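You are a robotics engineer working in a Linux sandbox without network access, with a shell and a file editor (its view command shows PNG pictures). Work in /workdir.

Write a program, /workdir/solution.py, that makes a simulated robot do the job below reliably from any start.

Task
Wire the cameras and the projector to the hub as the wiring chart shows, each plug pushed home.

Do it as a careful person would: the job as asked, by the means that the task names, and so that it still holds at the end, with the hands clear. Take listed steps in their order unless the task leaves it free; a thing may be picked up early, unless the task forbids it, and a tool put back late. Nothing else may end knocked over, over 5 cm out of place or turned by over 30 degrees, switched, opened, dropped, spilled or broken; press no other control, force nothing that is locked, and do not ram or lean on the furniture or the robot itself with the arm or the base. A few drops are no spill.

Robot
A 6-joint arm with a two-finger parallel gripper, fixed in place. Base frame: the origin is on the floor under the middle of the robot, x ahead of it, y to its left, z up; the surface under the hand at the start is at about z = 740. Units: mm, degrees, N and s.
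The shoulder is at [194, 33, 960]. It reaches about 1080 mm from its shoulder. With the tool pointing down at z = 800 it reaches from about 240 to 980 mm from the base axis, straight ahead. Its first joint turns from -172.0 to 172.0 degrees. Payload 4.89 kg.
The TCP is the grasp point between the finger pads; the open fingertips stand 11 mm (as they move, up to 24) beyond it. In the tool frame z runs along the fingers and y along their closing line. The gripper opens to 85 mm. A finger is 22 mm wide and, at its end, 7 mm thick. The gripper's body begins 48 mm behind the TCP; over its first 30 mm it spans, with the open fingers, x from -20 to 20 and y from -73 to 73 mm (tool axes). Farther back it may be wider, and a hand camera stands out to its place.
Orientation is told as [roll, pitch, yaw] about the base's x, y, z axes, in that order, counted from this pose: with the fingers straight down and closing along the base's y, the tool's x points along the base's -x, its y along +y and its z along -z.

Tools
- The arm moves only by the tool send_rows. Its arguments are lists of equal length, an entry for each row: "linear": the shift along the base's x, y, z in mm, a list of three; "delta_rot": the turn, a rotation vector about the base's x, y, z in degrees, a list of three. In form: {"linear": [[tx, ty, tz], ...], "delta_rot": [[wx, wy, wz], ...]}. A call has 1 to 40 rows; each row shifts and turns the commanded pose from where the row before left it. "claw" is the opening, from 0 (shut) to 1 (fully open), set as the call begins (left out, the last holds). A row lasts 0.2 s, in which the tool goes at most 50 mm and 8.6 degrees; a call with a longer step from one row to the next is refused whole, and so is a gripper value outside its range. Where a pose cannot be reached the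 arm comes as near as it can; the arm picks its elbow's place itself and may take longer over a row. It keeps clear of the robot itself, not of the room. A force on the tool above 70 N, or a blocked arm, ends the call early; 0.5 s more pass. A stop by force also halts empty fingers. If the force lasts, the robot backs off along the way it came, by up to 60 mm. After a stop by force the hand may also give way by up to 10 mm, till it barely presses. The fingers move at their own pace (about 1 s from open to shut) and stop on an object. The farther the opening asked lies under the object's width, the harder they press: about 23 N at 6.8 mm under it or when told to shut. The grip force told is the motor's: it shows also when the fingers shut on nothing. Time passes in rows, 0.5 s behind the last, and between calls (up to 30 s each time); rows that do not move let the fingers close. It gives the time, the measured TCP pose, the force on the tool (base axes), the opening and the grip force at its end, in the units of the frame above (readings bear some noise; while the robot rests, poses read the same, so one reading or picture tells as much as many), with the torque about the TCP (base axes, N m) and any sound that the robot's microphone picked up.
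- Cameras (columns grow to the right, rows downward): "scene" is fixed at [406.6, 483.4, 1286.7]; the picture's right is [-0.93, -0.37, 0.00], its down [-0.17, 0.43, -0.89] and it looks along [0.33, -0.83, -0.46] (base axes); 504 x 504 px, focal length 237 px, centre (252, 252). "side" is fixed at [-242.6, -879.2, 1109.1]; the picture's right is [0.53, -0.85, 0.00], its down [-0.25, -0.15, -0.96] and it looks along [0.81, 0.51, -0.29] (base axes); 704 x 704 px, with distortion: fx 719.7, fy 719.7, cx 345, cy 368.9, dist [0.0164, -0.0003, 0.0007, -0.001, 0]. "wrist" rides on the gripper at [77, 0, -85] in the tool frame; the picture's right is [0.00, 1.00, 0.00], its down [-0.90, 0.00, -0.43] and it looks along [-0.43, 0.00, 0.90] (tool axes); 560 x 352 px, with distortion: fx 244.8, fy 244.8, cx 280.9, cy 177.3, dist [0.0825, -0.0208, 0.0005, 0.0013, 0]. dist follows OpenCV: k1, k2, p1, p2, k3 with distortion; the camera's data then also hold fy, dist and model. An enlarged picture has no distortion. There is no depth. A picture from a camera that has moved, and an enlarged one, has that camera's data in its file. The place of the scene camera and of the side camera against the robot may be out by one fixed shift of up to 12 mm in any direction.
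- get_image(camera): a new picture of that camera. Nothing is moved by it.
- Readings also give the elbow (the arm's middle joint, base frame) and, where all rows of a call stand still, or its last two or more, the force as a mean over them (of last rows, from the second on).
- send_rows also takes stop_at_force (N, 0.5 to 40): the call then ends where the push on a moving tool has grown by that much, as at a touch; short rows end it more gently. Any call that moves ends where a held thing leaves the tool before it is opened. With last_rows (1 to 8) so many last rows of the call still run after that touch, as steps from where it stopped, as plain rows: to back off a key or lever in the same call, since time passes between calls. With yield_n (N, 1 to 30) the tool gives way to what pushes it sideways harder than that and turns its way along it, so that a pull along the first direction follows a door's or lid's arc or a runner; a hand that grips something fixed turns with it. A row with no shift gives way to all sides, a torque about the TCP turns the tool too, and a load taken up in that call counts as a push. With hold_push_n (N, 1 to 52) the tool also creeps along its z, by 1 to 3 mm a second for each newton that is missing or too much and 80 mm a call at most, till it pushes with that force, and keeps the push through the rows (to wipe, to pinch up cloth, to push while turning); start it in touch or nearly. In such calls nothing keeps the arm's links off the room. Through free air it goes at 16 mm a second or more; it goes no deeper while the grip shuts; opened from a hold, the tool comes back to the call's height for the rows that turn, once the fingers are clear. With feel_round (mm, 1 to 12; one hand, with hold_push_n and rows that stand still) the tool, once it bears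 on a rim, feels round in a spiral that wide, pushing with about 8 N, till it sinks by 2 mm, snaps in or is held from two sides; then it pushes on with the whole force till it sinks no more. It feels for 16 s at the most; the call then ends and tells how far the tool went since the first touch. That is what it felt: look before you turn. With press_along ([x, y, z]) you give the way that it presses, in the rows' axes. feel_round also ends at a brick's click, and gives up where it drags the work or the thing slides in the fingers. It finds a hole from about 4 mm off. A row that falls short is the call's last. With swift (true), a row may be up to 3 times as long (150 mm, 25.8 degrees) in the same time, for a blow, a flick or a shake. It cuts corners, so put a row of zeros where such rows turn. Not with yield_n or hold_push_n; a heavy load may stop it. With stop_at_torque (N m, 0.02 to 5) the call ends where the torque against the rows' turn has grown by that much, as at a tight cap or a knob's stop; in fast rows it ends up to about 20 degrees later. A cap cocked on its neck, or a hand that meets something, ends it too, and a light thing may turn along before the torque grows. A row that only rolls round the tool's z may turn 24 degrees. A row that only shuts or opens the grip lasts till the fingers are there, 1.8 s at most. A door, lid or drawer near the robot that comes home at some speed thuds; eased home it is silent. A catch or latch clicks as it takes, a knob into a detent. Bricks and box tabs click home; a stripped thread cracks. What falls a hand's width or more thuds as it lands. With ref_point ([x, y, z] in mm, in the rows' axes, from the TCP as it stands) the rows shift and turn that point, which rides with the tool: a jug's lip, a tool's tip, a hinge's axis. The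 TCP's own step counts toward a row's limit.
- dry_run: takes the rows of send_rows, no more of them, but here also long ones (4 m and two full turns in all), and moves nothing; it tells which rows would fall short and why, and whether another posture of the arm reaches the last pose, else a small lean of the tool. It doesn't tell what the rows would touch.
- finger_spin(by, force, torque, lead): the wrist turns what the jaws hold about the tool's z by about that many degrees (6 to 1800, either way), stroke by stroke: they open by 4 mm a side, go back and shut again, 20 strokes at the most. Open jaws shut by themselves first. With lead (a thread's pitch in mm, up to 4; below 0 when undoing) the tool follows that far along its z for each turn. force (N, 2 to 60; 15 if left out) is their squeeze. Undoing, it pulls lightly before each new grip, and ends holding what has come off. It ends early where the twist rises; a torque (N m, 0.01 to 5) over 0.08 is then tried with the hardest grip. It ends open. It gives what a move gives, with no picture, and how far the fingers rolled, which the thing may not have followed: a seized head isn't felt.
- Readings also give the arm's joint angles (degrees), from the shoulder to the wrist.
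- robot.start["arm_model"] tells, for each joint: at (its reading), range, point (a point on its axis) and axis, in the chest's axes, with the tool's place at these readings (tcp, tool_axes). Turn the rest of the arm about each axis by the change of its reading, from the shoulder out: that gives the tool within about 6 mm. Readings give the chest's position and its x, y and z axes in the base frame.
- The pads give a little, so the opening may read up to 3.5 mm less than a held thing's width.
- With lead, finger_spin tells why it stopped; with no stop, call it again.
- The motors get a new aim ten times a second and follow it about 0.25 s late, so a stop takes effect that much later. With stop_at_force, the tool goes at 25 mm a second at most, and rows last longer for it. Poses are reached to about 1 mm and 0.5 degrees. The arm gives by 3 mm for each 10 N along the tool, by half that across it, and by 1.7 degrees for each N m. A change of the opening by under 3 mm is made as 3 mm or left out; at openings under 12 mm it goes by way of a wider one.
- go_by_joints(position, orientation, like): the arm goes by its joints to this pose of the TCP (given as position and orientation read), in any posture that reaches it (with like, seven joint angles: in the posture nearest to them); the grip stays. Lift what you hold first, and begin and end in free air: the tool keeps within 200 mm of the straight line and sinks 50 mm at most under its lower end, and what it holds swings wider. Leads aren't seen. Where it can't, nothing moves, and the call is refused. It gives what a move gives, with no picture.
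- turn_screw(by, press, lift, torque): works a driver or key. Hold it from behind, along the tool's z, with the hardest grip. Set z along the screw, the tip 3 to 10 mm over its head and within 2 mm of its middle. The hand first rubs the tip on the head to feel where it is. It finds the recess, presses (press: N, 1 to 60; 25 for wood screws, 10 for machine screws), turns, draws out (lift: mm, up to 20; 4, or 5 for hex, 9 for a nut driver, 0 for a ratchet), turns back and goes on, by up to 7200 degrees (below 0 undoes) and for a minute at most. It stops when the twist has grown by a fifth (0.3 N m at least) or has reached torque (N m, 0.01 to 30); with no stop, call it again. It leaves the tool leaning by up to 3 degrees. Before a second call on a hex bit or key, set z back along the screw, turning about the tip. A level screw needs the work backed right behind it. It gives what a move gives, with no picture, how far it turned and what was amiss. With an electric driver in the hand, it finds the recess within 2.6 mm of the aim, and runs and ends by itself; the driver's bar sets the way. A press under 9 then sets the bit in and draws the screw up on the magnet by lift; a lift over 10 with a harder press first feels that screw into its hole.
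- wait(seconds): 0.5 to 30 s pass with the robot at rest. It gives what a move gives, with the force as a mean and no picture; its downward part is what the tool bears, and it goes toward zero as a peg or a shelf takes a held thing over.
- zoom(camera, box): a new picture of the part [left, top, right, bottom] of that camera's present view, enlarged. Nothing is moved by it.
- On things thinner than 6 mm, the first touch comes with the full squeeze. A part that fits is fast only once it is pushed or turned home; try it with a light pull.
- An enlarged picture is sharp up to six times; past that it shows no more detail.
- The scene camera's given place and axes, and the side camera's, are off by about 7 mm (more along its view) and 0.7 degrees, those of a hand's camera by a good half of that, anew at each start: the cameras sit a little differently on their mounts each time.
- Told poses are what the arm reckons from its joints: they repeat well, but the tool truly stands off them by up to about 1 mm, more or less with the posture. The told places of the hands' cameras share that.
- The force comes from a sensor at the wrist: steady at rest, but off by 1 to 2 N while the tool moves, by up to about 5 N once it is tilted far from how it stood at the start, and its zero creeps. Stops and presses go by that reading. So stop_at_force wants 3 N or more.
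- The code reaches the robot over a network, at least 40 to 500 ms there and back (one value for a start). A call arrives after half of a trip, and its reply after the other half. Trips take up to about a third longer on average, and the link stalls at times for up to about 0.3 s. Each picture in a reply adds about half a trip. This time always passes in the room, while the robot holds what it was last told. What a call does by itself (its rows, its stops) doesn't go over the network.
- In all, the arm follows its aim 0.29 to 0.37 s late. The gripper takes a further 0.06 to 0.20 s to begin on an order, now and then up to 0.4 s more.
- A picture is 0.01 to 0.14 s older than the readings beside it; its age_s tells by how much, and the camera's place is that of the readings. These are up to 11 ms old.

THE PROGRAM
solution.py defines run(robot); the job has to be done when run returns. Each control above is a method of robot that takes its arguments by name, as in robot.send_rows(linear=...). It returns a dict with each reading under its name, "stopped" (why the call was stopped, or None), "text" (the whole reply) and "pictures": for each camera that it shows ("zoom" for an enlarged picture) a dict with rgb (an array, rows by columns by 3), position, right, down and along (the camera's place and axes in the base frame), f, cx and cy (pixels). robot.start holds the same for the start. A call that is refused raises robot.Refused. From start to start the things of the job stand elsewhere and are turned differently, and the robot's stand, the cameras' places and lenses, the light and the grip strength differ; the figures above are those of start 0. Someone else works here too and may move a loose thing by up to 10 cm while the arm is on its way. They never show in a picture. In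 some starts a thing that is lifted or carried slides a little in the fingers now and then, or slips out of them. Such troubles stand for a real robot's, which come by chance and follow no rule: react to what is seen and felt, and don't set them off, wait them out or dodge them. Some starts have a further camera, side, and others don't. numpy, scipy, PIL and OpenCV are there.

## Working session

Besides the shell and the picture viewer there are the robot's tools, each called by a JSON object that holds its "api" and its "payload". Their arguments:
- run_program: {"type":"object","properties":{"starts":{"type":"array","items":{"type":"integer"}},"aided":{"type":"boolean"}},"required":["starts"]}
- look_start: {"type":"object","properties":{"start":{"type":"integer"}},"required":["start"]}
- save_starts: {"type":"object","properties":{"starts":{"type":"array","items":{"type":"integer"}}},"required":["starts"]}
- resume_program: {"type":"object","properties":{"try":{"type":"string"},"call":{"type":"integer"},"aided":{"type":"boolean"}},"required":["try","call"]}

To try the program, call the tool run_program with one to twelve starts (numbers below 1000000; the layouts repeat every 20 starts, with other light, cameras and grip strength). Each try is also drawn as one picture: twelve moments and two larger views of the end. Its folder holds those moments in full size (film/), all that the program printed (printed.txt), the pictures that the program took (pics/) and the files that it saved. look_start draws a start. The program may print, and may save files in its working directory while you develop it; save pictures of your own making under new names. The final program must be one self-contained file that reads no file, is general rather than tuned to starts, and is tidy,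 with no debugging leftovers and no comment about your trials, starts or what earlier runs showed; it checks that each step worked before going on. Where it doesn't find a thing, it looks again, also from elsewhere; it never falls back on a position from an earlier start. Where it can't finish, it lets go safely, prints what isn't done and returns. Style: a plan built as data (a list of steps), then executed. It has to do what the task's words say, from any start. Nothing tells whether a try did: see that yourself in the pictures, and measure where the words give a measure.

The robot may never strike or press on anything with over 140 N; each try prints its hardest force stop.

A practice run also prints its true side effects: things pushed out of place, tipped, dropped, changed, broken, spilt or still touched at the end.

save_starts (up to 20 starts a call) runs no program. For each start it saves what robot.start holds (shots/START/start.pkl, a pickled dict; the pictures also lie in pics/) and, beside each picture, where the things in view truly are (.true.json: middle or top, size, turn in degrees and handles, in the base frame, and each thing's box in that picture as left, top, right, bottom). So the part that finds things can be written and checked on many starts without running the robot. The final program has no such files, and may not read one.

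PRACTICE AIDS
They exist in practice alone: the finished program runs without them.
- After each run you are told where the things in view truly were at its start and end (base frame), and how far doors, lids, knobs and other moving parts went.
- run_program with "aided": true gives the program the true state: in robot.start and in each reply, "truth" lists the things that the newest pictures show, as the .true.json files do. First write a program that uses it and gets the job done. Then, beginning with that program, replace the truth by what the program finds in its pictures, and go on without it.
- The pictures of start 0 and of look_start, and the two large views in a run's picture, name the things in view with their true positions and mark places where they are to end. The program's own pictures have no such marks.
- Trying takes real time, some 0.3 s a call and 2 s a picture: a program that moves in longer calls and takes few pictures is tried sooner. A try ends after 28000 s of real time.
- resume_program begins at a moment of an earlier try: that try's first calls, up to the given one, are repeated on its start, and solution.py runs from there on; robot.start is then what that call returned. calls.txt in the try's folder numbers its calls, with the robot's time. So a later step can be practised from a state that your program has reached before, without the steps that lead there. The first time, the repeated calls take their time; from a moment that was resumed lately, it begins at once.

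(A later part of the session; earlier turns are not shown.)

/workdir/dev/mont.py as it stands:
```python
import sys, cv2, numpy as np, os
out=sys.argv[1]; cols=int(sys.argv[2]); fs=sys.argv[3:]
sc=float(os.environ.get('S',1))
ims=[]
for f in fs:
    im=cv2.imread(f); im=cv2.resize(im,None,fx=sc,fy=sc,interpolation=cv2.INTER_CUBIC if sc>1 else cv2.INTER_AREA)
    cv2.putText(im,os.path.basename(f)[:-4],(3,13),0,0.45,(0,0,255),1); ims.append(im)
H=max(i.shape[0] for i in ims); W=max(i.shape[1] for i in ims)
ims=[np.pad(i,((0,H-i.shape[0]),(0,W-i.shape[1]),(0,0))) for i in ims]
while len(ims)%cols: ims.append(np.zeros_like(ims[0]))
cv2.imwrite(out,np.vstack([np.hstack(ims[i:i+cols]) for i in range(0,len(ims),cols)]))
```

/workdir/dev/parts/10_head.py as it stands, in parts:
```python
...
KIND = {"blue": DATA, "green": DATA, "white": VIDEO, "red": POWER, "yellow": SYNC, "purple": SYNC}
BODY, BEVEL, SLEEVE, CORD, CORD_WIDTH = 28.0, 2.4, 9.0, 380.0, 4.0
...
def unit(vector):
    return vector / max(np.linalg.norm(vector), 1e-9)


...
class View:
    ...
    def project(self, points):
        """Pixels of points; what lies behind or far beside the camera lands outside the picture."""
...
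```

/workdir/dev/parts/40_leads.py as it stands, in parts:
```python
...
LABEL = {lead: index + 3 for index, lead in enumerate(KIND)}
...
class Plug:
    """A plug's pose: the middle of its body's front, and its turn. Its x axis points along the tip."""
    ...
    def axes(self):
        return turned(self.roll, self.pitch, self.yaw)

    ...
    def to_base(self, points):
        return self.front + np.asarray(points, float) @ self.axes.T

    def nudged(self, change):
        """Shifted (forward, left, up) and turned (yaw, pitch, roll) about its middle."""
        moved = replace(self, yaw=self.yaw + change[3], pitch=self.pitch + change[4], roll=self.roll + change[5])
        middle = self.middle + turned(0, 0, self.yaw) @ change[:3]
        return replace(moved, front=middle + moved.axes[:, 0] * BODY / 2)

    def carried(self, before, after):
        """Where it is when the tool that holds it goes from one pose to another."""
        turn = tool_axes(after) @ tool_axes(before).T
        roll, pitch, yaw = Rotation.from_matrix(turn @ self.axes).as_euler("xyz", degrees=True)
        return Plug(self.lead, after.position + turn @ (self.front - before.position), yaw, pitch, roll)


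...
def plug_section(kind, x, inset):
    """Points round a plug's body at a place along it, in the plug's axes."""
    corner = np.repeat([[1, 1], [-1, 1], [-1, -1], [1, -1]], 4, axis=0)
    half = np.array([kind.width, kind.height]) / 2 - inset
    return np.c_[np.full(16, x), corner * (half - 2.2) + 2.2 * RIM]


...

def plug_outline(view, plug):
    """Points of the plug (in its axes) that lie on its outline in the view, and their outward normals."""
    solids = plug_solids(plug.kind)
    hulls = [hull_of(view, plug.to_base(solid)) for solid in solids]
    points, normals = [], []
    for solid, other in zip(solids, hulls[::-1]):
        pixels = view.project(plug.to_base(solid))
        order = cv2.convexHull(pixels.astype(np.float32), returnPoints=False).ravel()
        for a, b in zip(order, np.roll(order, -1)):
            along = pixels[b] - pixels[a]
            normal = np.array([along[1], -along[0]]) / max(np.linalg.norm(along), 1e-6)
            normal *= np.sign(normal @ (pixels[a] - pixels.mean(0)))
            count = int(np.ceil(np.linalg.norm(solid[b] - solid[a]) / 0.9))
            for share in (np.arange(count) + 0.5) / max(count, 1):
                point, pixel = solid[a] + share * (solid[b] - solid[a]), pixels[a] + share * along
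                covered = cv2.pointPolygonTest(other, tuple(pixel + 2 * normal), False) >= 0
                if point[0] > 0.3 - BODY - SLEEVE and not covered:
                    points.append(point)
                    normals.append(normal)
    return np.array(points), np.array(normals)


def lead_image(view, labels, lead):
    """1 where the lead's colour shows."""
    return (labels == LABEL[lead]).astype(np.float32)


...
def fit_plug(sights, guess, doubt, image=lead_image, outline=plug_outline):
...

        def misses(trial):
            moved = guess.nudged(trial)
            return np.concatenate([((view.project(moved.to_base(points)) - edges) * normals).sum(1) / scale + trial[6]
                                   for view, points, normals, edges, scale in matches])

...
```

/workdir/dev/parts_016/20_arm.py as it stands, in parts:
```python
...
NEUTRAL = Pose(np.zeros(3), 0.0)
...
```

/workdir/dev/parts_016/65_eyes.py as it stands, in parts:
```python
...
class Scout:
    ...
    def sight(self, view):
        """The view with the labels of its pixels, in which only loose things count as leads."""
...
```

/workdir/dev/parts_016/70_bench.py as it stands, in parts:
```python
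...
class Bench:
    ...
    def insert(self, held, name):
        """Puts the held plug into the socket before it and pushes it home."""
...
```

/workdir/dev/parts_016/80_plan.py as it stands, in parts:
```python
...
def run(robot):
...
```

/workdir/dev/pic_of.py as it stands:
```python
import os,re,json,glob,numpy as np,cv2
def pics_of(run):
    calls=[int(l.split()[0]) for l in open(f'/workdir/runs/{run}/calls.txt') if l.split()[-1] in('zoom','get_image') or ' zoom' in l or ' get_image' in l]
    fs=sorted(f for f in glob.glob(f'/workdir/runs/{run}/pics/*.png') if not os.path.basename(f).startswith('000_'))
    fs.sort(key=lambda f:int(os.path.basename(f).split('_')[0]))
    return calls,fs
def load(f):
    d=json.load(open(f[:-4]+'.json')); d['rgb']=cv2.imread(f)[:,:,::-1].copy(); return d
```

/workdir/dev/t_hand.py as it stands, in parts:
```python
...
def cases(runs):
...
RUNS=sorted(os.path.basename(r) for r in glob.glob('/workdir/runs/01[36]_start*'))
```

View /workdir/pics/m.png

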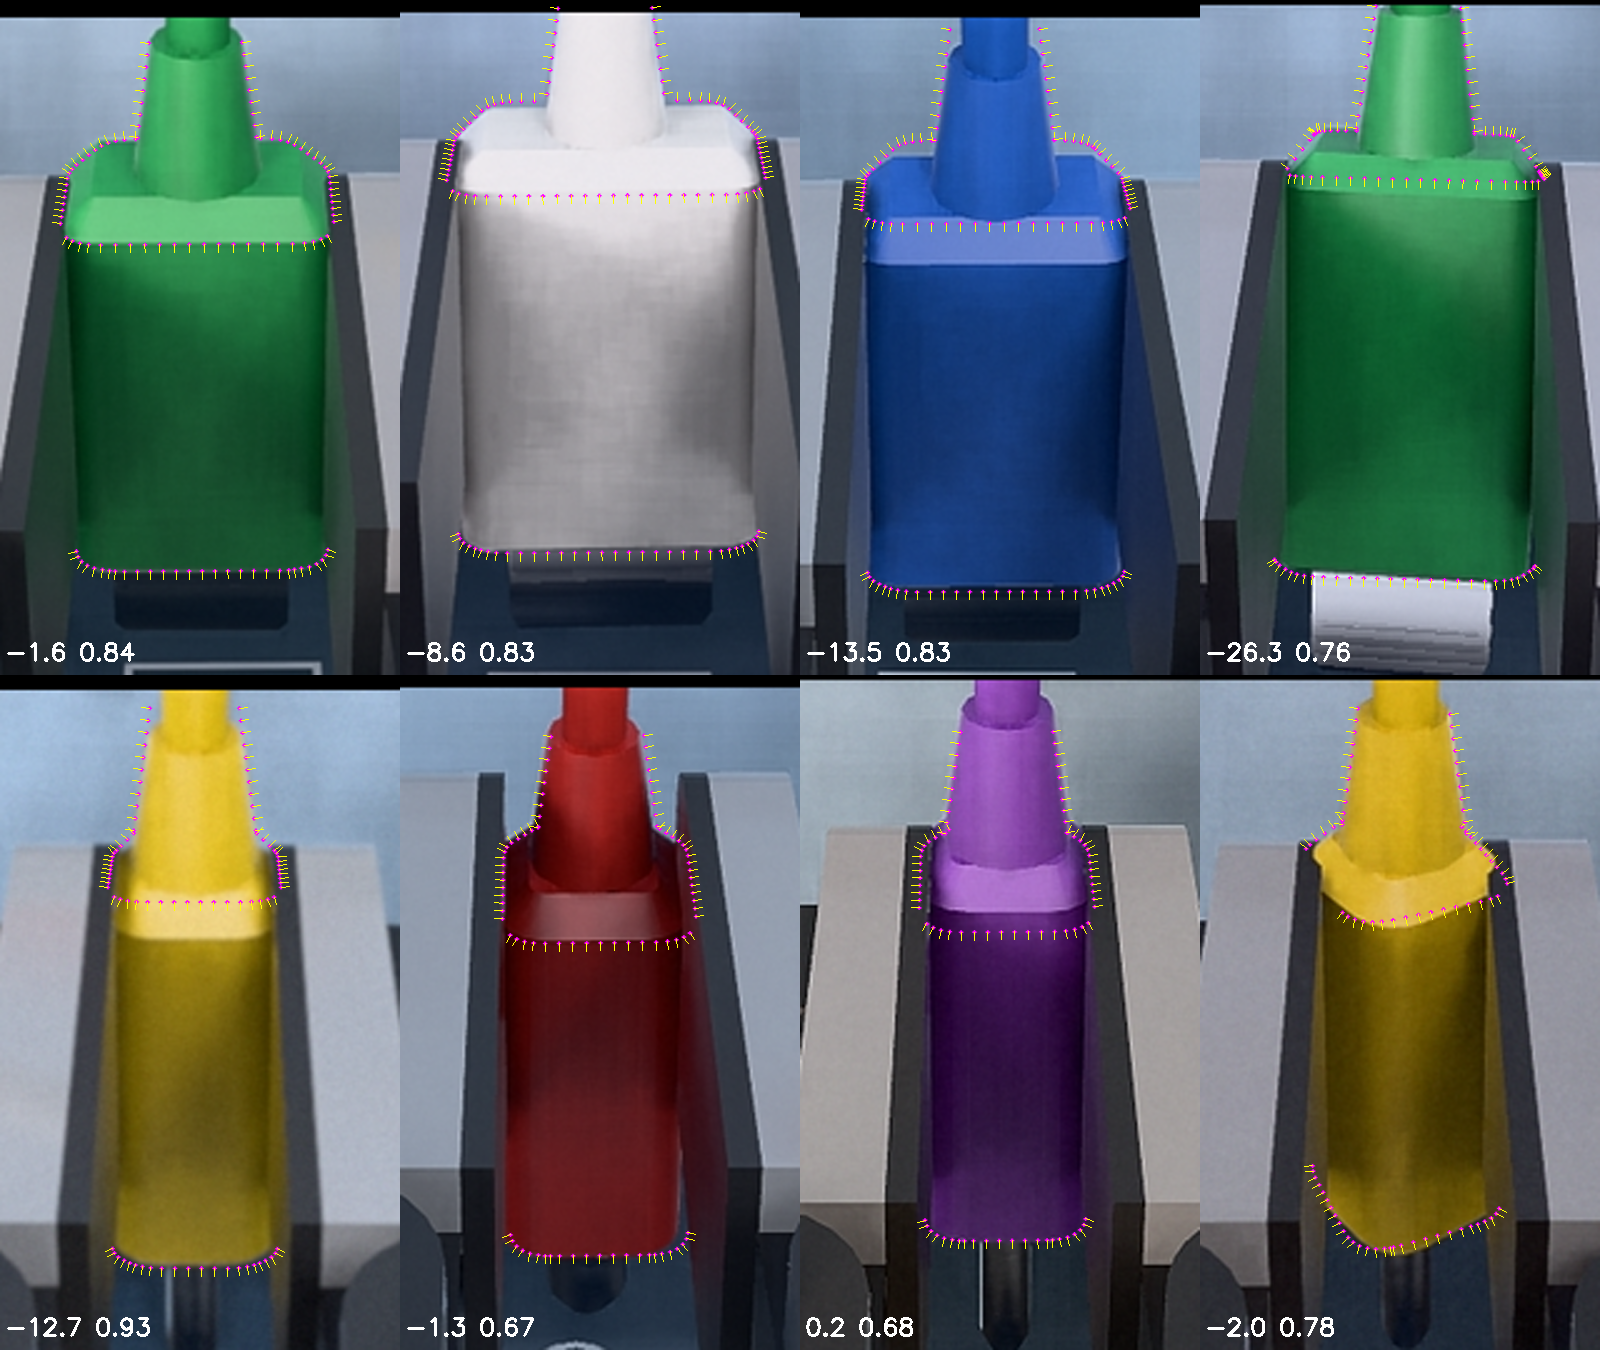

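```bash
cd /workdir; python3 - <<'E'
p='dev/parts/40_leads.py'; s=open(p).read()
old=s[s.index('def lead_image('):s.index('        def misses(trial):')]
new='''def plug_ends(view, plug):
    """The part of a plug's outline that the fingers leave in sight."""
    points, normals = plug_outline(view, plug)
    ends = (points[:, 0] > -0.8) | (points[:, 0] < BEVEL + 0.1 - BODY)
    return points[ends], normals[ends]


def plug_crease(view, plug):
    """Points on the crease between a plug's top and the bevel at its rear, and normals toward its front."""
    ring = plug_section(plug.kind, BEVEL - BODY, 0)
    points, normals = [], []
    for start, side in zip(ring, np.roll(ring, -1, axis=0) - ring):
        if (plug.axes @ np.cross(unit(side), [1, 0, 0]))[2] > 0.5:
            here, along, ahead = view.project(plug.to_base([start, start + side, start + [1, 0, 0]]))
            along, ahead = unit(along - here), ahead - here
            for share in shares(np.linalg.norm(side)):
                points.append(start + share * side)
                normals.append(unit(ahead - along * (ahead @ along)))
    return np.array(points), np.array(normals)


# What a plug is fitted to: a view, an image of it, and a function that gives edges across which the image falls.
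Cue = namedtuple("Cue", "view image edges")


def label_cue(view, labels, lead):
    """The outline against where the lead's colour shows."""
    return Cue(view, labels == LABEL[lead], plug_outline)


def colour_cue(view, lead, edges):
    """Edges against how vividly the lead's colour shows, so that it stands out from its own dim reflection."""
    vivid = view.rgb[..., 0] if lead == "white" else np.ptp(view.rgb, axis=2)
    return Cue(view, np.log(vivid + 25.0) / np.log(4), edges)


def shade_cue(view):
    """The crease against brightness: in the hand the bevel is lit and the top shaded. This shows the pitch."""
    return Cue(view, np.log(view.rgb.mean(2) + 10.0) / np.log(2), plug_crease)


def fit_plug(cues, guess, doubt):
    """Fits a plug's edges to the cues. `doubt` tells how far the guess may be out, in the terms of Plug.nudged.

    Returns the plug and the share of its edges that was found.
    """
    images = [cv2.GaussianBlur(cue.image.astype(np.float32), (0, 0), 1.2) for cue in cues]
    values, share = np.zeros(7), 0.0
    for reach in (5.0, 3.0, 1.8, 1.2, 1.2):
        plug, matches, total = guess.nudged(values), [], 0
        for (view, _, edges_of), image in zip(cues, images):
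            points, normals = edges_of(view, plug)
            scale = view.focal[0] / ((plug.middle - view.origin) @ view.axes[2])
            steps = np.arange(-reach, reach + 0.01, 0.05)
            pixels = view.project(plug.to_base(points))
            lines = (pixels[:, None] + scale * steps[:, None] * normals[:, None]).astype(np.float32)
            level = cv2.remap(image, lines[..., 0], lines[..., 1], cv2.INTER_LINEAR, borderMode=cv2.BORDER_REPLICATE)
            falls, steps = level[:, :-10] - level[:, 10:], steps[5:-5]
            best = (falls * (1 - 0.5 * np.abs(steps) / reach)).argmax(1)
            found = falls[np.arange(len(best)), best] > 0.12
            edges = pixels + scale * steps[best][:, None] * normals
            matches.append((view, points[found], normals[found], edges[found], scale))
            total += len(points)

'''
s=s.replace(old,new)
s=s.replace('''            count = int(np.ceil(np.linalg.norm(solid[b] - solid[a]) / 0.9))
            for share in (np.arange(count) + 0.5) / max(count, 1):
''','''            for share in shares(np.linalg.norm(solid[b] - solid[a])):
''')
s=s.replace('''def plug_outline(view, plug):''','''def shares(length):
    """Shares of an edge of that length, a little under 1 mm apart."""
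    count = int(np.ceil(length / 0.9))
    return (np.arange(count) + 0.5) / max(count, 1)


def plug_outline(view, plug):''')
open(p,'w').write(s)
E
cat > /tmp/a.py <<'E'
exec(open('/workdir/dev/t_hand.py').read())
C=list(cases(RUNS))
from multiprocessing import Pool
def one(i):
    c=C[i]; held=c['held']; e=held.carried(NEUTRAL,c['pose']); v=c['view']
    doubt=[2.0,0.4,0.7,1.0,6.0,1.0 if held.is_flat else 4.0]
    out=[]
    for p0 in (0,-12,-24,12):
        p,sh=fit_plug([colour_cue(v,held.lead,plug_ends),shade_cue(v)],e.nudged([0,0,0,0,p0,0]),doubt)
        h=p.carried(c['pose'],NEUTRAL)
        out.append((h.front-held.front,h.pitch-held.pitch,sh,p))
    return out
with Pool(2) as P: R=P.map(one,range(len(C)))
for lead in KIND:
    a=np.array([np.r_[r[0][0],r[0][1],r[0][2]] for c,r in zip(C,R) if c['held'].lead==lead])
    print(lead,len(a),'median',np.round(np.median(a,0),2),'mad',np.round(1.48*np.median(abs(a-np.median(a,0)),0),2))
for c,r in zip(C,R):
    if abs(r[0][1])>5 or r[0][2]<0.9 or not c['snap']: print(c['run'][4:],c['n'],c['held'].lead,np.round(r[0][0],1),' '.join('%.1f/%.2f'%(x[1],x[2]) for x in r),c['snap'])
E
time python3 /tmp/a.py
```

```text
blue 36 median [ 0.1   0.07  0.54 -1.93  0.99] mad [0.78 0.28 0.17 0.37 0.01]
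green 37 median [ 0.33 -0.04  0.49 -1.73  0.98] mad [0.7  0.26 0.19 0.3  0.01]
white 37 median [ 0.3   0.06  0.66 -2.34  0.89] mad [0.72 0.23 0.33 0.95 0.07]
red 36 median [ 0.52  0.01  0.22 -1.3   0.98] mad [0.56 0.27 0.18 0.45 0.02]
yellow 36 median [ 0.27  0.03  0.29 -1.54  1.  ] mad [0.8  0.32 0.16 0.43 0.  ]
purple 36 median [ 0.25  0.03  0.3  -1.58  0.99] mad [0.73 0.24 0.13 0.48 0.02]
start21 187 white [ 0.5 -0.4  0.4] -1.6/0.86 -2.0/0.86 -15.0/0.63 -1.2/0.86 True
start24 168 white [-0.3  0.1  0.6] -2.5/0.84 -2.8/0.85 -25.4/0.70 -2.2/0.84 True
start24 685 yellow [-0.9  0.1  0.9] -4.2/0.87 -4.8/0.88 -5.6/0.88 -3.6/0.87 True
start24 735 blue [-1.4  0.1  1.6] -6.5/0.99 -7.1/1.00 -7.3/0.99 -6.0/0.99 True
start29 176 white [1.2 0.  1.1] -3.9/0.86 -4.3/0.86 -32.9/0.76 -3.6/0.86 True
start29 221 white [0.7 0.2 0.4] -1.6/0.85 -1.9/0.86 -2.1/0.86 -1.3/0.85 True
start3 217 white [-0.9 -0.   1.2] -5.4/0.97 -5.7/0.97 -6.0/0.97 -5.0/0.97 True
start3 264 white [-0.9 -0.2  1. ] -4.7/0.80 -5.2/0.82 -28.9/0.75 -4.3/0.82 True
start5 75 red [ 0.5 -0.2  0.4] -1.8/0.79 -2.2/0.79 -30.9/0.57 -1.5/0.81 True
start5 174 white [ 1.  -0.7  1.7] -6.6/0.90 -6.9/0.89 -32.7/0.73 -6.3/0.90 True
start46 174 white [-0.4  0.2  1.7] -6.7/0.88 -7.2/0.89 -29.3/0.75 -6.4/0.88 True
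start46 518 yellow [-0.4  0.3  0.2] -1.2/0.86 -1.9/0.88 -3.0/0.80 -0.0/0.84 True
start46 568 blue [-0.7  0.   1.5] -5.9/1.00 -6.6/1.00 -7.0/1.00 -5.5/1.00 True
start47 193 white [ 1.5 -0.5  0.7] -1.9/0.84 -2.3/0.84 -34.3/0.67 -1.6/0.85 True
start47 244 white [-0.1 -0.4  2. ] -8.2/0.84 -8.7/0.85 -31.9/0.77 -8.0/0.85 True
start48 174 white [-1.1  0.1  1.1] -4.1/0.80 -5.0/0.79 -6.6/0.79 -3.2/0.81 True
start48 417 green [-0.5  0.   1.5] -6.0/0.99 -6.2/0.98 -6.5/0.98 -5.8/0.99 True
start51 172 white [-0.2  0.3  1.4] -5.4/0.83 -5.9/0.84 -28.0/0.75 -4.9/0.83 True
start51 217 white [-2.3  0.4  1.6] -8.3/0.85 -8.8/0.85 -9.7/0.85 -1.3/0.71 False
start51 312 white [0.7 0.3 0.2] -0.3/0.89 -0.5/0.90 -29.2/0.71 -0.1/0.90 True
start52 174 white [-1.4 -0.   0.5] -2.7/0.86 -3.1/0.86 -17.2/0.65 -2.3/0.85 True
start53 215 white [0.7 0.5 0.8] -1.7/0.87 -1.9/0.87 -29.5/0.70 -1.5/0.86 True
start54 174 white [-0.2 -0.3  1.2] -4.6/0.86 -5.1/0.85 -29.8/0.72 -4.1/0.86 True
start54 217 white [0.3 0.  0.7] -1.9/0.89 -2.2/0.89 -28.7/0.71 -1.7/0.89 True
start55 512 green [0.1 0.1 1.7] -7.1/0.77 -17.1/0.90 -18.0/0.88 1.1/0.76 False
start56 189 white [-0.3  0.2  0.4] -1.5/0.82 -1.8/0.81 -24.5/0.67 -1.1/0.82 True
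start56 236 white [0.  0.2 0.4] -1.9/0.85 -2.2/0.85 -25.5/0.65 -1.6/0.85 True
start57 182 white [ 1.2 -0.4  0.7] -1.9/0.87 -2.2/0.89 -34.0/0.66 -1.6/0.86 True
start57 231 white [ 0.3 -0.3  1.6] -6.0/0.93 -6.4/0.93 -6.8/0.93 -5.7/0.93 True
start57 485 green [-1.2 -0.5  0.2] -1.7/0.77 -14.2/0.77 -17.2/0.79 1.7/0.72 False
start58 78 red [1.8 0.1 1. ] -3.5/0.88 -3.9/0.89 -25.7/0.85 -3.2/0.88 True
start58 379 purple [1.5 0.2 1. ] -3.7/0.88 -4.0/0.90 -29.3/0.82 -3.4/0.88 True
real	0m43.638s
user	1m21.737s
sys	0m1.652s
```

```bash
cd /workdir; python3 - <<'E'
p='dev/parts/40_leads.py'; s=open(p).read()
s=s.replace("np.log(view.rgb.mean(2) + 10.0) / np.log(2), plug_crease)","np.log(view.rgb.mean(2) + 10.0) / np.log(1.5), plug_crease)")
open(p,'w').write(s)
E
python3 /tmp/a.py | head -40; grep -v '^     ' runs/016_start47/log.txt | awk '/^\[3[3-9][0-9] /,/^\[7[5-9][0-9] /' | cut -c1-190
```

```text
blue 36 median [ 0.1   0.07  0.54 -1.93  0.99] mad [0.78 0.28 0.17 0.37 0.01]
green 37 median [ 0.34 -0.04  0.49 -1.74  0.98] mad [0.72 0.26 0.19 0.35 0.01]
white 37 median [ 0.3   0.08  0.67 -2.34  0.96] mad [0.74 0.21 0.34 1.04 0.04]
red 36 median [ 0.52  0.01  0.23 -1.34  0.99] mad [0.55 0.27 0.18 0.5  0.02]
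yellow 36 median [ 0.27  0.03  0.29 -1.54  1.  ] mad [0.8  0.32 0.16 0.43 0.  ]
purple 36 median [ 0.25  0.03  0.3  -1.6   0.99] mad [0.73 0.24 0.13 0.49 0.02]
start21 187 white [ 0.5 -0.4  0.4] -1.5/0.89 -1.9/0.90 -2.2/0.90 -1.3/0.89 True
start24 168 white [-0.3  0.1  0.6] -2.5/0.88 -2.7/0.89 -2.9/0.89 -2.2/0.89 True
start24 685 yellow [-0.9  0.1  0.9] -4.2/0.87 -4.8/0.88 -5.6/0.88 -3.6/0.87 True
start24 735 blue [-1.4  0.1  1.6] -6.5/0.99 -7.1/1.00 -7.3/0.99 -6.1/0.99 True
start29 221 white [0.7 0.2 0.4] -1.6/0.90 -1.9/0.90 -2.1/0.91 -1.3/0.89 True
start3 217 white [-0.9 -0.   1.2] -5.4/0.97 -5.7/0.97 -6.0/0.97 -5.0/0.97 True
start3 264 white [-0.9 -0.2  1. ] -4.6/0.82 -5.0/0.84 -5.5/0.86 -4.3/0.85 True
start5 75 red [ 0.5 -0.2  0.4] -1.8/0.79 -2.2/0.81 -30.9/0.63 -1.5/0.81 True
start5 174 white [ 1.  -0.7  1.7] -6.6/0.97 -6.9/0.97 -7.1/0.97 -6.4/0.98 True
start46 174 white [-0.4  0.2  1.7] -6.8/0.95 -7.1/0.96 -7.4/0.97 -6.5/0.96 True
start46 518 yellow [-0.4  0.3  0.2] -1.2/0.86 -1.9/0.87 -3.0/0.80 -0.0/0.84 True
start46 568 blue [-0.7  0.   1.5] -5.9/1.00 -6.6/1.00 -7.0/1.00 -5.5/1.00 True
start47 193 white [ 1.5 -0.5  0.7] -1.9/0.85 -2.2/0.85 -34.4/0.70 -1.6/0.86 True
start47 244 white [-0.1 -0.4  2. ] -8.3/0.86 -8.6/0.87 -9.0/0.87 5.0/0.55 True
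start48 174 white [-1.2  0.1  1.4] -5.3/0.79 -6.9/0.85 -7.3/0.85 -3.7/0.79 True
start48 417 green [-0.5  0.   1.5] -6.0/0.99 -6.2/0.98 -6.5/0.98 -5.8/0.99 True
start51 172 white [-0.2  0.3  1.4] -5.3/0.84 -5.8/0.85 -28.0/0.76 -5.0/0.85 True
start51 217 white [-2.3  0.4  1.5] -8.1/0.86 -8.6/0.86 -18.4/0.52 8.9/0.54 False
start52 174 white [-1.4 -0.   0.5] -2.7/0.88 -3.0/0.88 -3.4/0.88 -2.4/0.88 True
start54 174 white [-0.2 -0.3  1.2] -4.7/0.90 -5.0/0.89 -5.4/0.88 -4.3/0.90 True
start55 512 green [ 0.7 -0.   0.6] -2.8/0.86 -17.1/0.94 -17.8/0.95 1.3/0.86 False
start56 189 white [-0.3  0.2  0.4] -1.3/0.82 -1.6/0.81 -21.1/0.63 -0.7/0.83 True
start56 236 white [0.  0.2 0.4] -1.8/0.89 -2.2/0.88 -2.5/0.88 -1.6/0.89 True
start57 231 white [ 0.3 -0.3  1.6] -6.0/0.96 -6.4/0.96 -6.7/0.96 -5.7/0.96 True
start57 485 green [-1.1 -0.5 -0.2] 0.2/0.80 -15.0/0.78 -17.2/0.80 2.4/0.77 False
start58 78 red [1.8 0.1 1. ] -3.5/0.88 -3.9/0.89 -25.4/0.86 -3.2/0.88 True
start58 379 purple [1.5 0.2 1. ] -3.7/0.88 -4.0/0.90 -29.3/0.82 -3.4/0.88 True
[332 629s] take [-228.8, -13.9, 24.7] y70 p0 r0 open 21 felt 0.12 w 11.2
[332 629s] pick purple([16.75, 0.0, -19.57] y0.0 p-0.1 r0.6)
[332 629s] lifted_way [-166.0, 73.0, 5.0] room 60
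[340 677s] bring F [-0.1, 0.4, -0.1]
[342 678s] in_hand purple([17.84, -0.66, -19.23] y0.4 p-1.5 r0.8)
[342 678s] socket CAMERA B SYNC [-0.33, -0.06]
[351 690s] TEXT heard: snap
[356 702s] insert CAMERA B SYNC
[359 705s] gap CAMERA B SYNC 2.52
[362 712s] take TROUBLE something is in the fingers' way
[365 717s] put_back 
[366 719s] survey TROUBLE the arm fell short
[369 723s] put_back 
[382 737s] survey 
[382 737s] loose_ends purple([-185.0, 95.0, 5.5] y102 p0.0 r0.0)>HUB SYNC B
[388 747s] inspect purple([-184.9, 95.7, 5.5] y102 p0.0 r-0.3)
[388 747s] least_crowded [-184.4, 93.3, 24.7] y102 p0 r0 open 21 crowd 0.000
[396 763s] take [-184.4, 93.3, 24.7] y102 p0 r0 open 21 felt 0.12 w 10.9
[396 763s] pick purple([16.49, 0.0, -19.63] y0.0 p0.1 r-0.3)
[403 785s] bring F [0.1, -0.1, -0.6]
[405 787s] in_hand purple([17.28, -0.38, -19.32] y0.3 p-1.2 r0.7)
[405 787s] socket HUB SYNC B [-0.03, -0.22]
[414 799s] TEXT heard: snap
[419 811s] insert HUB SYNC B
[422 813s] gap HUB SYNC B -0.2
[439 828s] survey 
[439 828s] loose_ends green([-86.0, 483.0, 5.5] y120 p0.0 r0.0)>HUB DATA B green([-46.0, 507.0, 5.5] y120 p0.0 r0.0)>CAMERA B DATA
[445 841s] inspect green([-86.0, 481.8, 5.5] y121 p0.0 r0.0)
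[445 841s] least_crowded [-84.7, 479.7, 24.7] y121 p0 r0 open 27 crowd 0.000
[453 857s] take [-84.7, 479.7, 24.7] y121 p0 r0 open 27 felt -0.28 w 16.8
[453 857s] pick green([16.96, 0.0, -19.34] y0.0 p-0.2 r0.0)
[453 857s] lifted_way [-200.0, -182.0, 5.0] room 60
[461 920s] bring F [0.3, -0.3, -0.6]
[463 921s] in_hand green([17.65, -0.69, -18.78] y0.6 p-2.4 r0.1)
[463 921s] socket HUB DATA B [-0.36, -0.2]
[472 933s] TEXT heard: snap
[477 944s] insert HUB DATA B
[480 946s] gap HUB DATA B -0.36
[494 961s] survey 
[494 961s] loose_ends green([-189.0, -37.0, 8.5] y-78 p0.0 r90.0)>CAMERA B DATA
[504 972s] inspect None
[504 972s] least_crowded None
[504 972s] least_crowded [-194.0, 10.0, 24.0] y-93 p0 r0 open 14 crowd 0.000
[510 978s] least_crowded [-191.0, 10.0, 24.0] y-88 p0 r0 open 14 crowd 0.000
[518 995s] take TROUBLE the fingers shut to 0.0 mm instead of 4 mm
[518 995s] pull_out TROUBLE the fingers shut to 0.0 mm instead of 4 mm
[521 1001s] put_back 
[532 1016s] survey 
[532 1016s] loose_ends green([-188.0, -42.0, 8.5] y-72 p0.0 r90.0)>CAMERA B DATA
[542 1026s] inspect None
[542 1026s] least_crowded None
[542 1026s] least_crowded [-196.0, 37.0, 24.0] y-85 p0 r0 open 14 crowd 0.000
[545 1033s] least_crowded [-194.0, 38.0, 24.0] y-81 p0 r0 open 14 crowd 0.000
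[553 1049s] take TROUBLE the fingers shut to 0.0 mm instead of 4 mm
[553 1049s] pull_out TROUBLE the fingers shut to 0.0 mm instead of 4 mm
[556 1055s] put_back 
[570 1071s] survey 
[570 1071s] loose_ends green([-188.0, -34.0, 8.5] y-78 p0.0 r90.0)>CAMERA B DATA
[579 1082s] inspect None
[579 1082s] least_crowded None
[579 1082s] least_crowded [-199.0, 94.0, 24.0] y-122 p0 r0 open 14 crowd 0.003
[585 1089s] least_crowded [-199.0, 94.0, 24.0] y-120 p0 r0 open 14 crowd 0.001
[593 1106s] take [-199.0, 94.0, 24.0] y-120 p0 r0 open 14 felt -0.68 w 2.3
[598 1118s] lay_out TROUBLE the lead is caught, or the arm cannot get there
[598 1118s] pull_out TROUBLE the lead is caught, or the arm cannot get there
[604 1131s] put_back 
[616 1147s] survey 
[616 1147s] loose_ends green([-159.0, -43.0, 5.5] y-36 p0.0 r0.0)>CAMERA B DATA
[616 1147s] least_crowded [-202.0, 22.0, 24.0] y-94 p0 r0 open 14 crowd 0.000
[622 1154s] least_crowded [-202.0, 34.0, 24.0] y-90 p0 r0 open 14 crowd 0.129
[630 1171s] take [-202.0, 34.0, 24.0] y-90 p0 r0 open 14 felt -0.68 w 3.3
[639 1200s] lay_out RELOCATED ('green', np.float64(69.08844627026691)) at [-156.0, -117.0, 76.0]
[651 1215s] survey 
[651 1215s] loose_ends green([-184.0, -183.0, 8.5] y-138 p0.0 r90.0)>CAMERA B DATA
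[651 1215s] least_crowded [-160.0, -63.0, 24.0] y-73 p0 r0 open 14 crowd 0.175
[655 1223s] least_crowded [-158.0, -72.0, 24.0] y-77 p0 r0 open 14 crowd 0.106
[663 1239s] take [-158.0, -72.0, 24.0] y-77 p0 r0 open 14 felt 0.00 w 2.3
[672 1265s] lay_out RELOCATED ('green', np.float64(120.11134565577304)) at [-140.0, -59.0, 76.0]
[683 1281s] survey 
[683 1281s] loose_ends green([-196.0, -77.0, 5.5] y-180 p0.0 r0.0)>CAMERA B DATA
[683 1281s] least_crowded [-148.0, -70.0, 24.0] y-117 p0 r0 open 14 crowd 0.170
[686 1289s] least_crowded [-156.0, -78.0, 24.0] y-158 p0 r0 open 14 crowd 0.102
[694 1305s] take [-156.0, -78.0, 24.0] y-158 p0 r0 open 14 felt 0.00 w 2.6
[703 1331s] lay_out RELOCATED ('green', np.float64(37.369093637122155)) at [-176.0, -141.0, 76.0]
[717 1347s] survey 
[717 1347s] loose_ends green([-210.0, -157.0, 5.5] y-156 p0.0 r0.0)>CAMERA B DATA
[717 1347s] least_crowded [-169.0, -98.0, 24.0] y-113 p0 r0 open 14 crowd 0.000
[721 1356s] least_crowded [-170.0, -98.0, 24.0] y-112 p0 r0 open 14 crowd 0.000
[729 1372s] take [-170.0, -98.0, 24.0] y-112 p0 r0 open 14 felt -0.68 w 2.0
[738 1397s] lay_out RELOCATED ('green', np.float64(67.73938201459201)) at [-157.0, -118.0, 76.0]
[741 1403s] put_back 
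[750 1417s] survey 
```

```bash
cd /workdir; cat dev/maps.py; python3 - <<'E'
import sys; sys.path.insert(0,'/workdir/dev')
from pic_of import *
c,f=pics_of('016_start47'); m=dict(zip(c,f))
ks=[k for k in m if 485<k<720]; print(ks)
import subprocess
subprocess.run(['python3','dev/mont.py','pics/m.png','3']+[m[k] for k in (359,494,500,504,510,545,585,622,655)],env=dict(os.environ,S='1'))
E
sed -n '/^\[356 /,/^\[382 /p' runs/016_start47/log.txt | cut -c1-250; grep '\] gap' runs/016_start47/log.txt | tail -18
```

```text
import sys,glob,cv2,numpy as np,os
# maps.py run [run...] -> pics/m.png
ims=[]
sc=float(os.environ.get('S',0.45)); cols=int(os.environ.get('C',5))
for r in sys.argv[1:]:
    fs=sorted(glob.glob('/workdir/runs/%s/map_*.png'%r))
    sel=os.environ.get('N')
    if sel: a,b=sel.split(':'); fs=fs[int(a) if a else None:int(b) if b else None]
    row=[]
    for f in fs:
        im=cv2.imread(f)[60:,60:950]; im=cv2.resize(im,None,fx=sc,fy=sc,interpolation=cv2.INTER_AREA)
        cv2.putText(im,r.split('start')[1]+':'+os.path.basename(f)[4:-4],(3,im.shape[0]-4),0,0.45,(0,0,255),1); row.append(np.pad(im,((0,2),(0,2),(0,0))))
    if not os.environ.get('PACK'):
        while len(row)%cols: row.append(np.zeros_like(row[0]))
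    ims+=row
while len(ims)%cols: ims.append(np.zeros_like(ims[0]))
cv2.imwrite('/workdir/pics/m.png',np.vstack([np.hstack(ims[i:i+cols]) for i in range(0,len(ims),cols)]))
[486, 489, 490, 493, 494, 497, 498, 499, 500, 503, 504, 507, 508, 509, 510, 524, 525, 526, 529, 532, 535, 536, 539, 540, 541, 542, 545, 559, 560, 561, 562, 565, 566, 567, 570, 573, 574, 575, 578, 579, 582, 583, 584, 585, 607, 610, 611, 612, 613, 616, 619, 620, 621, 622, 642, 643, 644, 647, 650, 651, 654, 655, 675, 678, 679, 682, 683, 686, 706, 707, 708, 711, 714, 715, 716, 717]
[356 702s] insert CAMERA B SYNC
     fit purple([-16.5, -133.9, 45.0] y-1 p-0.0 r0.2) 1.00
[359 705s] gap CAMERA B SYNC 2.52
[362 712s] take TROUBLE something is in the fingers' way
[365 717s] put_back 
[366 719s] survey TROUBLE the arm fell short
[369 723s] put_back 
[382 737s] survey 
[791 1488s] gap CAMERA A SYNC -0.3
[891 1711s] gap HUB DATA A -0.71
[944 1795s] gap CAMERA A DATA -0.43
[948 1798s] gap CAMERA A DATA -0.45
[951 1802s] gap CAMERA A SYNC -0.33
[954 1806s] gap PROJECTOR VIDEO 0.23
[957 1809s] gap PROJECTOR POWER -0.35
[960 1813s] gap HUB DATA A -0.5
[963 1817s] gap HUB SYNC A -0.35
[966 1820s] gap HUB VIDEO -0.53
[969 1824s] gap HUB POWER -0.46
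[972 1828s] gap HUB DATA B 2.74
[987 1852s] gap HUB DATA B 0.31
[990 1855s] gap HUB SYNC B -0.12
[999 1866s] gap CAMERA B DATA None
[1261 2355s] gap CAMERA B DATA -0.47
[1264 2358s] gap CAMERA B SYNC 2.19
[1279 2383s] gap CAMERA B SYNC -0.39
```

View /workdir/pics/m.png

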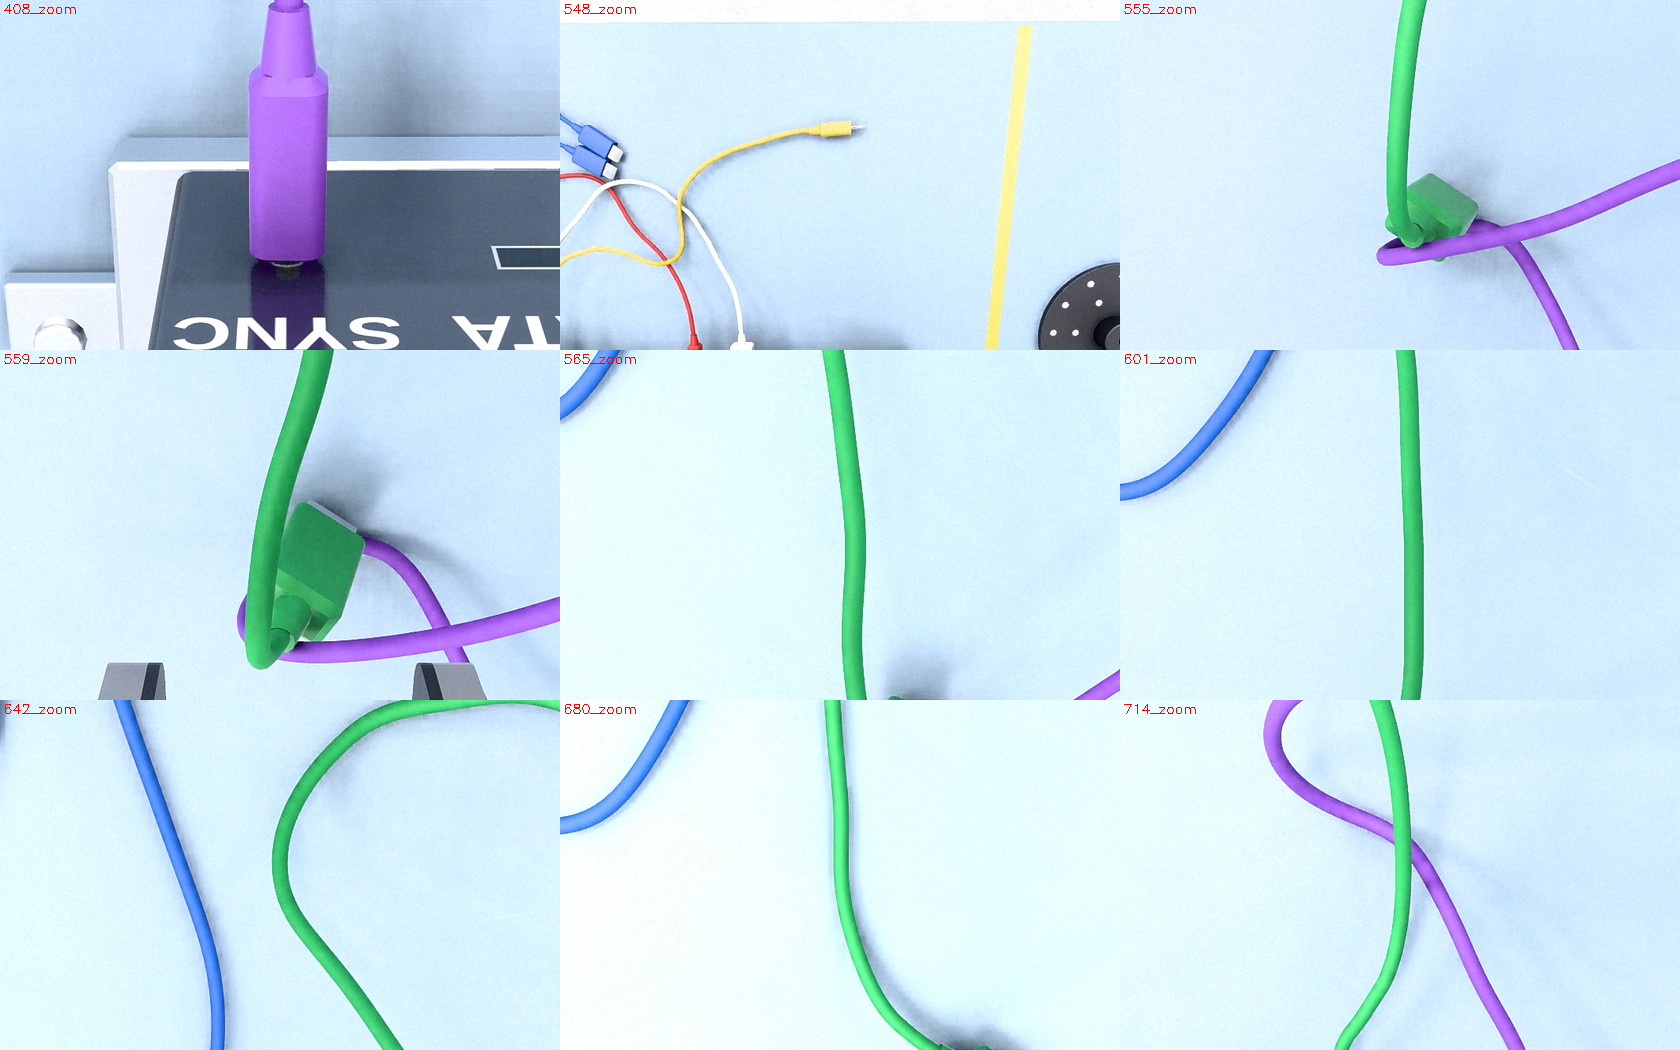

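```bash
cd /workdir; sed -n '/^\[342 678s\] in_hand/,/^\[359 /p' runs/016_start47/log.txt | cut -c1-120; sed -n '/^\[463 921s\] in_hand/,/^\[480 /p' runs/016_start47/log.txt | cut -c1-120 | tail -12; sed -n '357,372p' runs/016_start47/calls.txt; cat runs/016_start47/printed.txt; python3 - <<'E'
import pickle,numpy as np
for n in (47,58,55,50):
    d=pickle.load(open(f'/workdir/runs/016_start{n}/rig.pkl','rb')); y=np.radians(d['yaw'])
    s=d['origin']+(-134)*np.array([-np.sin(y),np.cos(y),0]); s2=d['origin']+(464)*np.array([-np.sin(y),np.cos(y),0])
    print(n,d['origin'].round(),round(d['yaw']),np.linalg.norm(s[:2]).round(),np.linalg.norm(s2[:2]).round())
E
S=0.6 C=3 N=5:17 PACK=1 python3 dev/maps.py 016_start47
```

```text
[342 678s] in_hand purple([17.84, -0.66, -19.23] y0.4 p-1.5 r0.8)
[342 678s] socket CAMERA B SYNC [-0.33, -0.06]
     . 343 send [-34.01, -133.48, 63.22] [0.1, 1.8, -0.6] F [-0.1, -0.4, -0.7] w 10.9 
     . 344 wait [-34.01, -133.63, 63.22] [0.1, 1.8, -0.6] F [0.1, -0.1, -0.6] w 10.9 
     . 345 send [-34.08, -133.56, 65.42] [0.1, 1.8, -0.6] F [0.1, 0.1, -0.5] w 10.9 
     . 346 wait [-34.15, -133.63, 65.32] [0.1, 1.8, -0.6] F [-0.1, -0.2, -0.4] w 10.9 
     . 347 send [-33.66, -133.84, 65.22] [0.1, 1.8, -0.6] F [-0.2, 0.1, 0.0] w 10.9 
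     . 348 wait [-33.24, -133.84, 65.02] [0.1, 1.8, -0.6] F [-0.1, 0.1, -0.2] w 10.9 
     . 349 send [-27.08, -133.2, 65.52] [0.2, 1.9, -0.5] F [-4.1, 2.7, 0.7] w 10.9 
     . 350 wait [-27.08, -133.2, 65.52] [0.2, 1.9, -0.5] F [-4.4, 2.4, 0.9] w 10.9 
     . 351 send [-16.76, -133.35, 65.32] [0.2, 2.0, -0.3] F [-15.6, 3.5, 3.5] w 11.2 
[351 690s] TEXT heard: snap
     . 352 wait [-16.76, -133.35, 65.32] [0.2, 2.0, -0.3] F [-15.6, 3.5, 3.6] w 11.2 
     . 353 send [-19.66, -132.85, 64.52] [-0.2, 0.9, -0.6] F [5.7, -1.5, 0.8] w 10.9 
     . 354 send [-19.66, -132.85, 64.52] [-0.2, 0.8, -0.6] F [0.2, 0.4, -0.5] w 18.2 
     . 355 wait [-19.66, -132.85, 64.52] [-0.2, 0.8, -0.6] F [0.3, 0.4, -0.2] w 18.2 
     . 356 send [-20.08, -132.43, 114.12] [0.0, 1.2, -0.6] F [-0.4, 0.1, -0.9] w 18.2 
[356 702s] insert CAMERA B SYNC
     fit purple([-16.5, -133.9, 45.0] y-1 p-0.0 r0.2) 1.00
[359 705s] gap CAMERA B SYNC 2.52
     . 470 send [-22.94, 38.62, 65.42] [0.1, 2.9, -0.7] F [-9.5, 1.7, 3.6] w 16.8 
     . 471 wait [-22.87, 38.55, 65.42] [0.1, 2.9, -0.7] F [-9.3, 1.8, 3.7] w 16.8 
     . 472 send [-15.1, 38.41, 64.12] [0.3, 4.1, -0.6] F [-30.0, 2.0, 4.9] w 16.8 
[472 933s] TEXT heard: snap
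     . 473 wait [-15.1, 38.41, 64.12] [0.2, 4.1, -0.6] F [-29.8, 2.1, 4.9] w 16.8 
     . 474 send [-15.59, 38.62, 63.62] [0.0, 2.6, -0.6] F [-2.1, -0.5, 3.2] w 16.8 
     . 475 send [-15.45, 38.62, 62.72] [0.0, 2.6, -0.6] F [0.1, -0.3, -0.2] w 24.1 
     . 476 wait [-15.45, 38.62, 62.72] [0.0, 2.6, -0.6] F [0.2, -0.4, -0.2] w 24.1 
     . 477 send [-13.68, 37.98, 112.02] [0.0, 2.6, -0.6] F [0.7, -0.1, -0.8] w 24.1 
[477 944s] insert HUB DATA B
     fit green([-13.6, 37.9, 45.0] y-0 p-0.2 r0.0) 1.00
[480 946s] gap HUB DATA B -0.36
357 703.8 s send_rows
358 705.0 s wait
359 705.3 s zoom
360 707.2 s send_rows
361 710.5 s send_rows
362 711.8 s wait
363 713.1 s send_rows
364 714.4 s wait
365 717.3 s send_rows
366 719.1 s send_rows
367 720.2 s send_rows
368 721.5 s wait
369 723.1 s send_rows
370 725.4 s send_rows
371 726.7 s wait
372 727.0 s zoom
purple lead: something is in the fingers' way
purple lead: the arm fell short
green lead: the fingers shut to 0.0 mm instead of 4 mm
green lead: the fingers shut to 0.0 mm instead of 4 mm
green lead: the lead is caught, or the arm cannot get there
the green lead could not be plugged in
there is no plug in CAMERA B DATA
the arm fell short
Done: all twelve plugs are home.
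47 [ 397. -801.  785.] -45 946.0 866.0
58 [ 504. -765.  785.] -45 952.0 940.0
55 [ 504. -624.  786.] -45 828.0 884.0
50 [ 291. -695.  785.] -45 814.0 720.0
```

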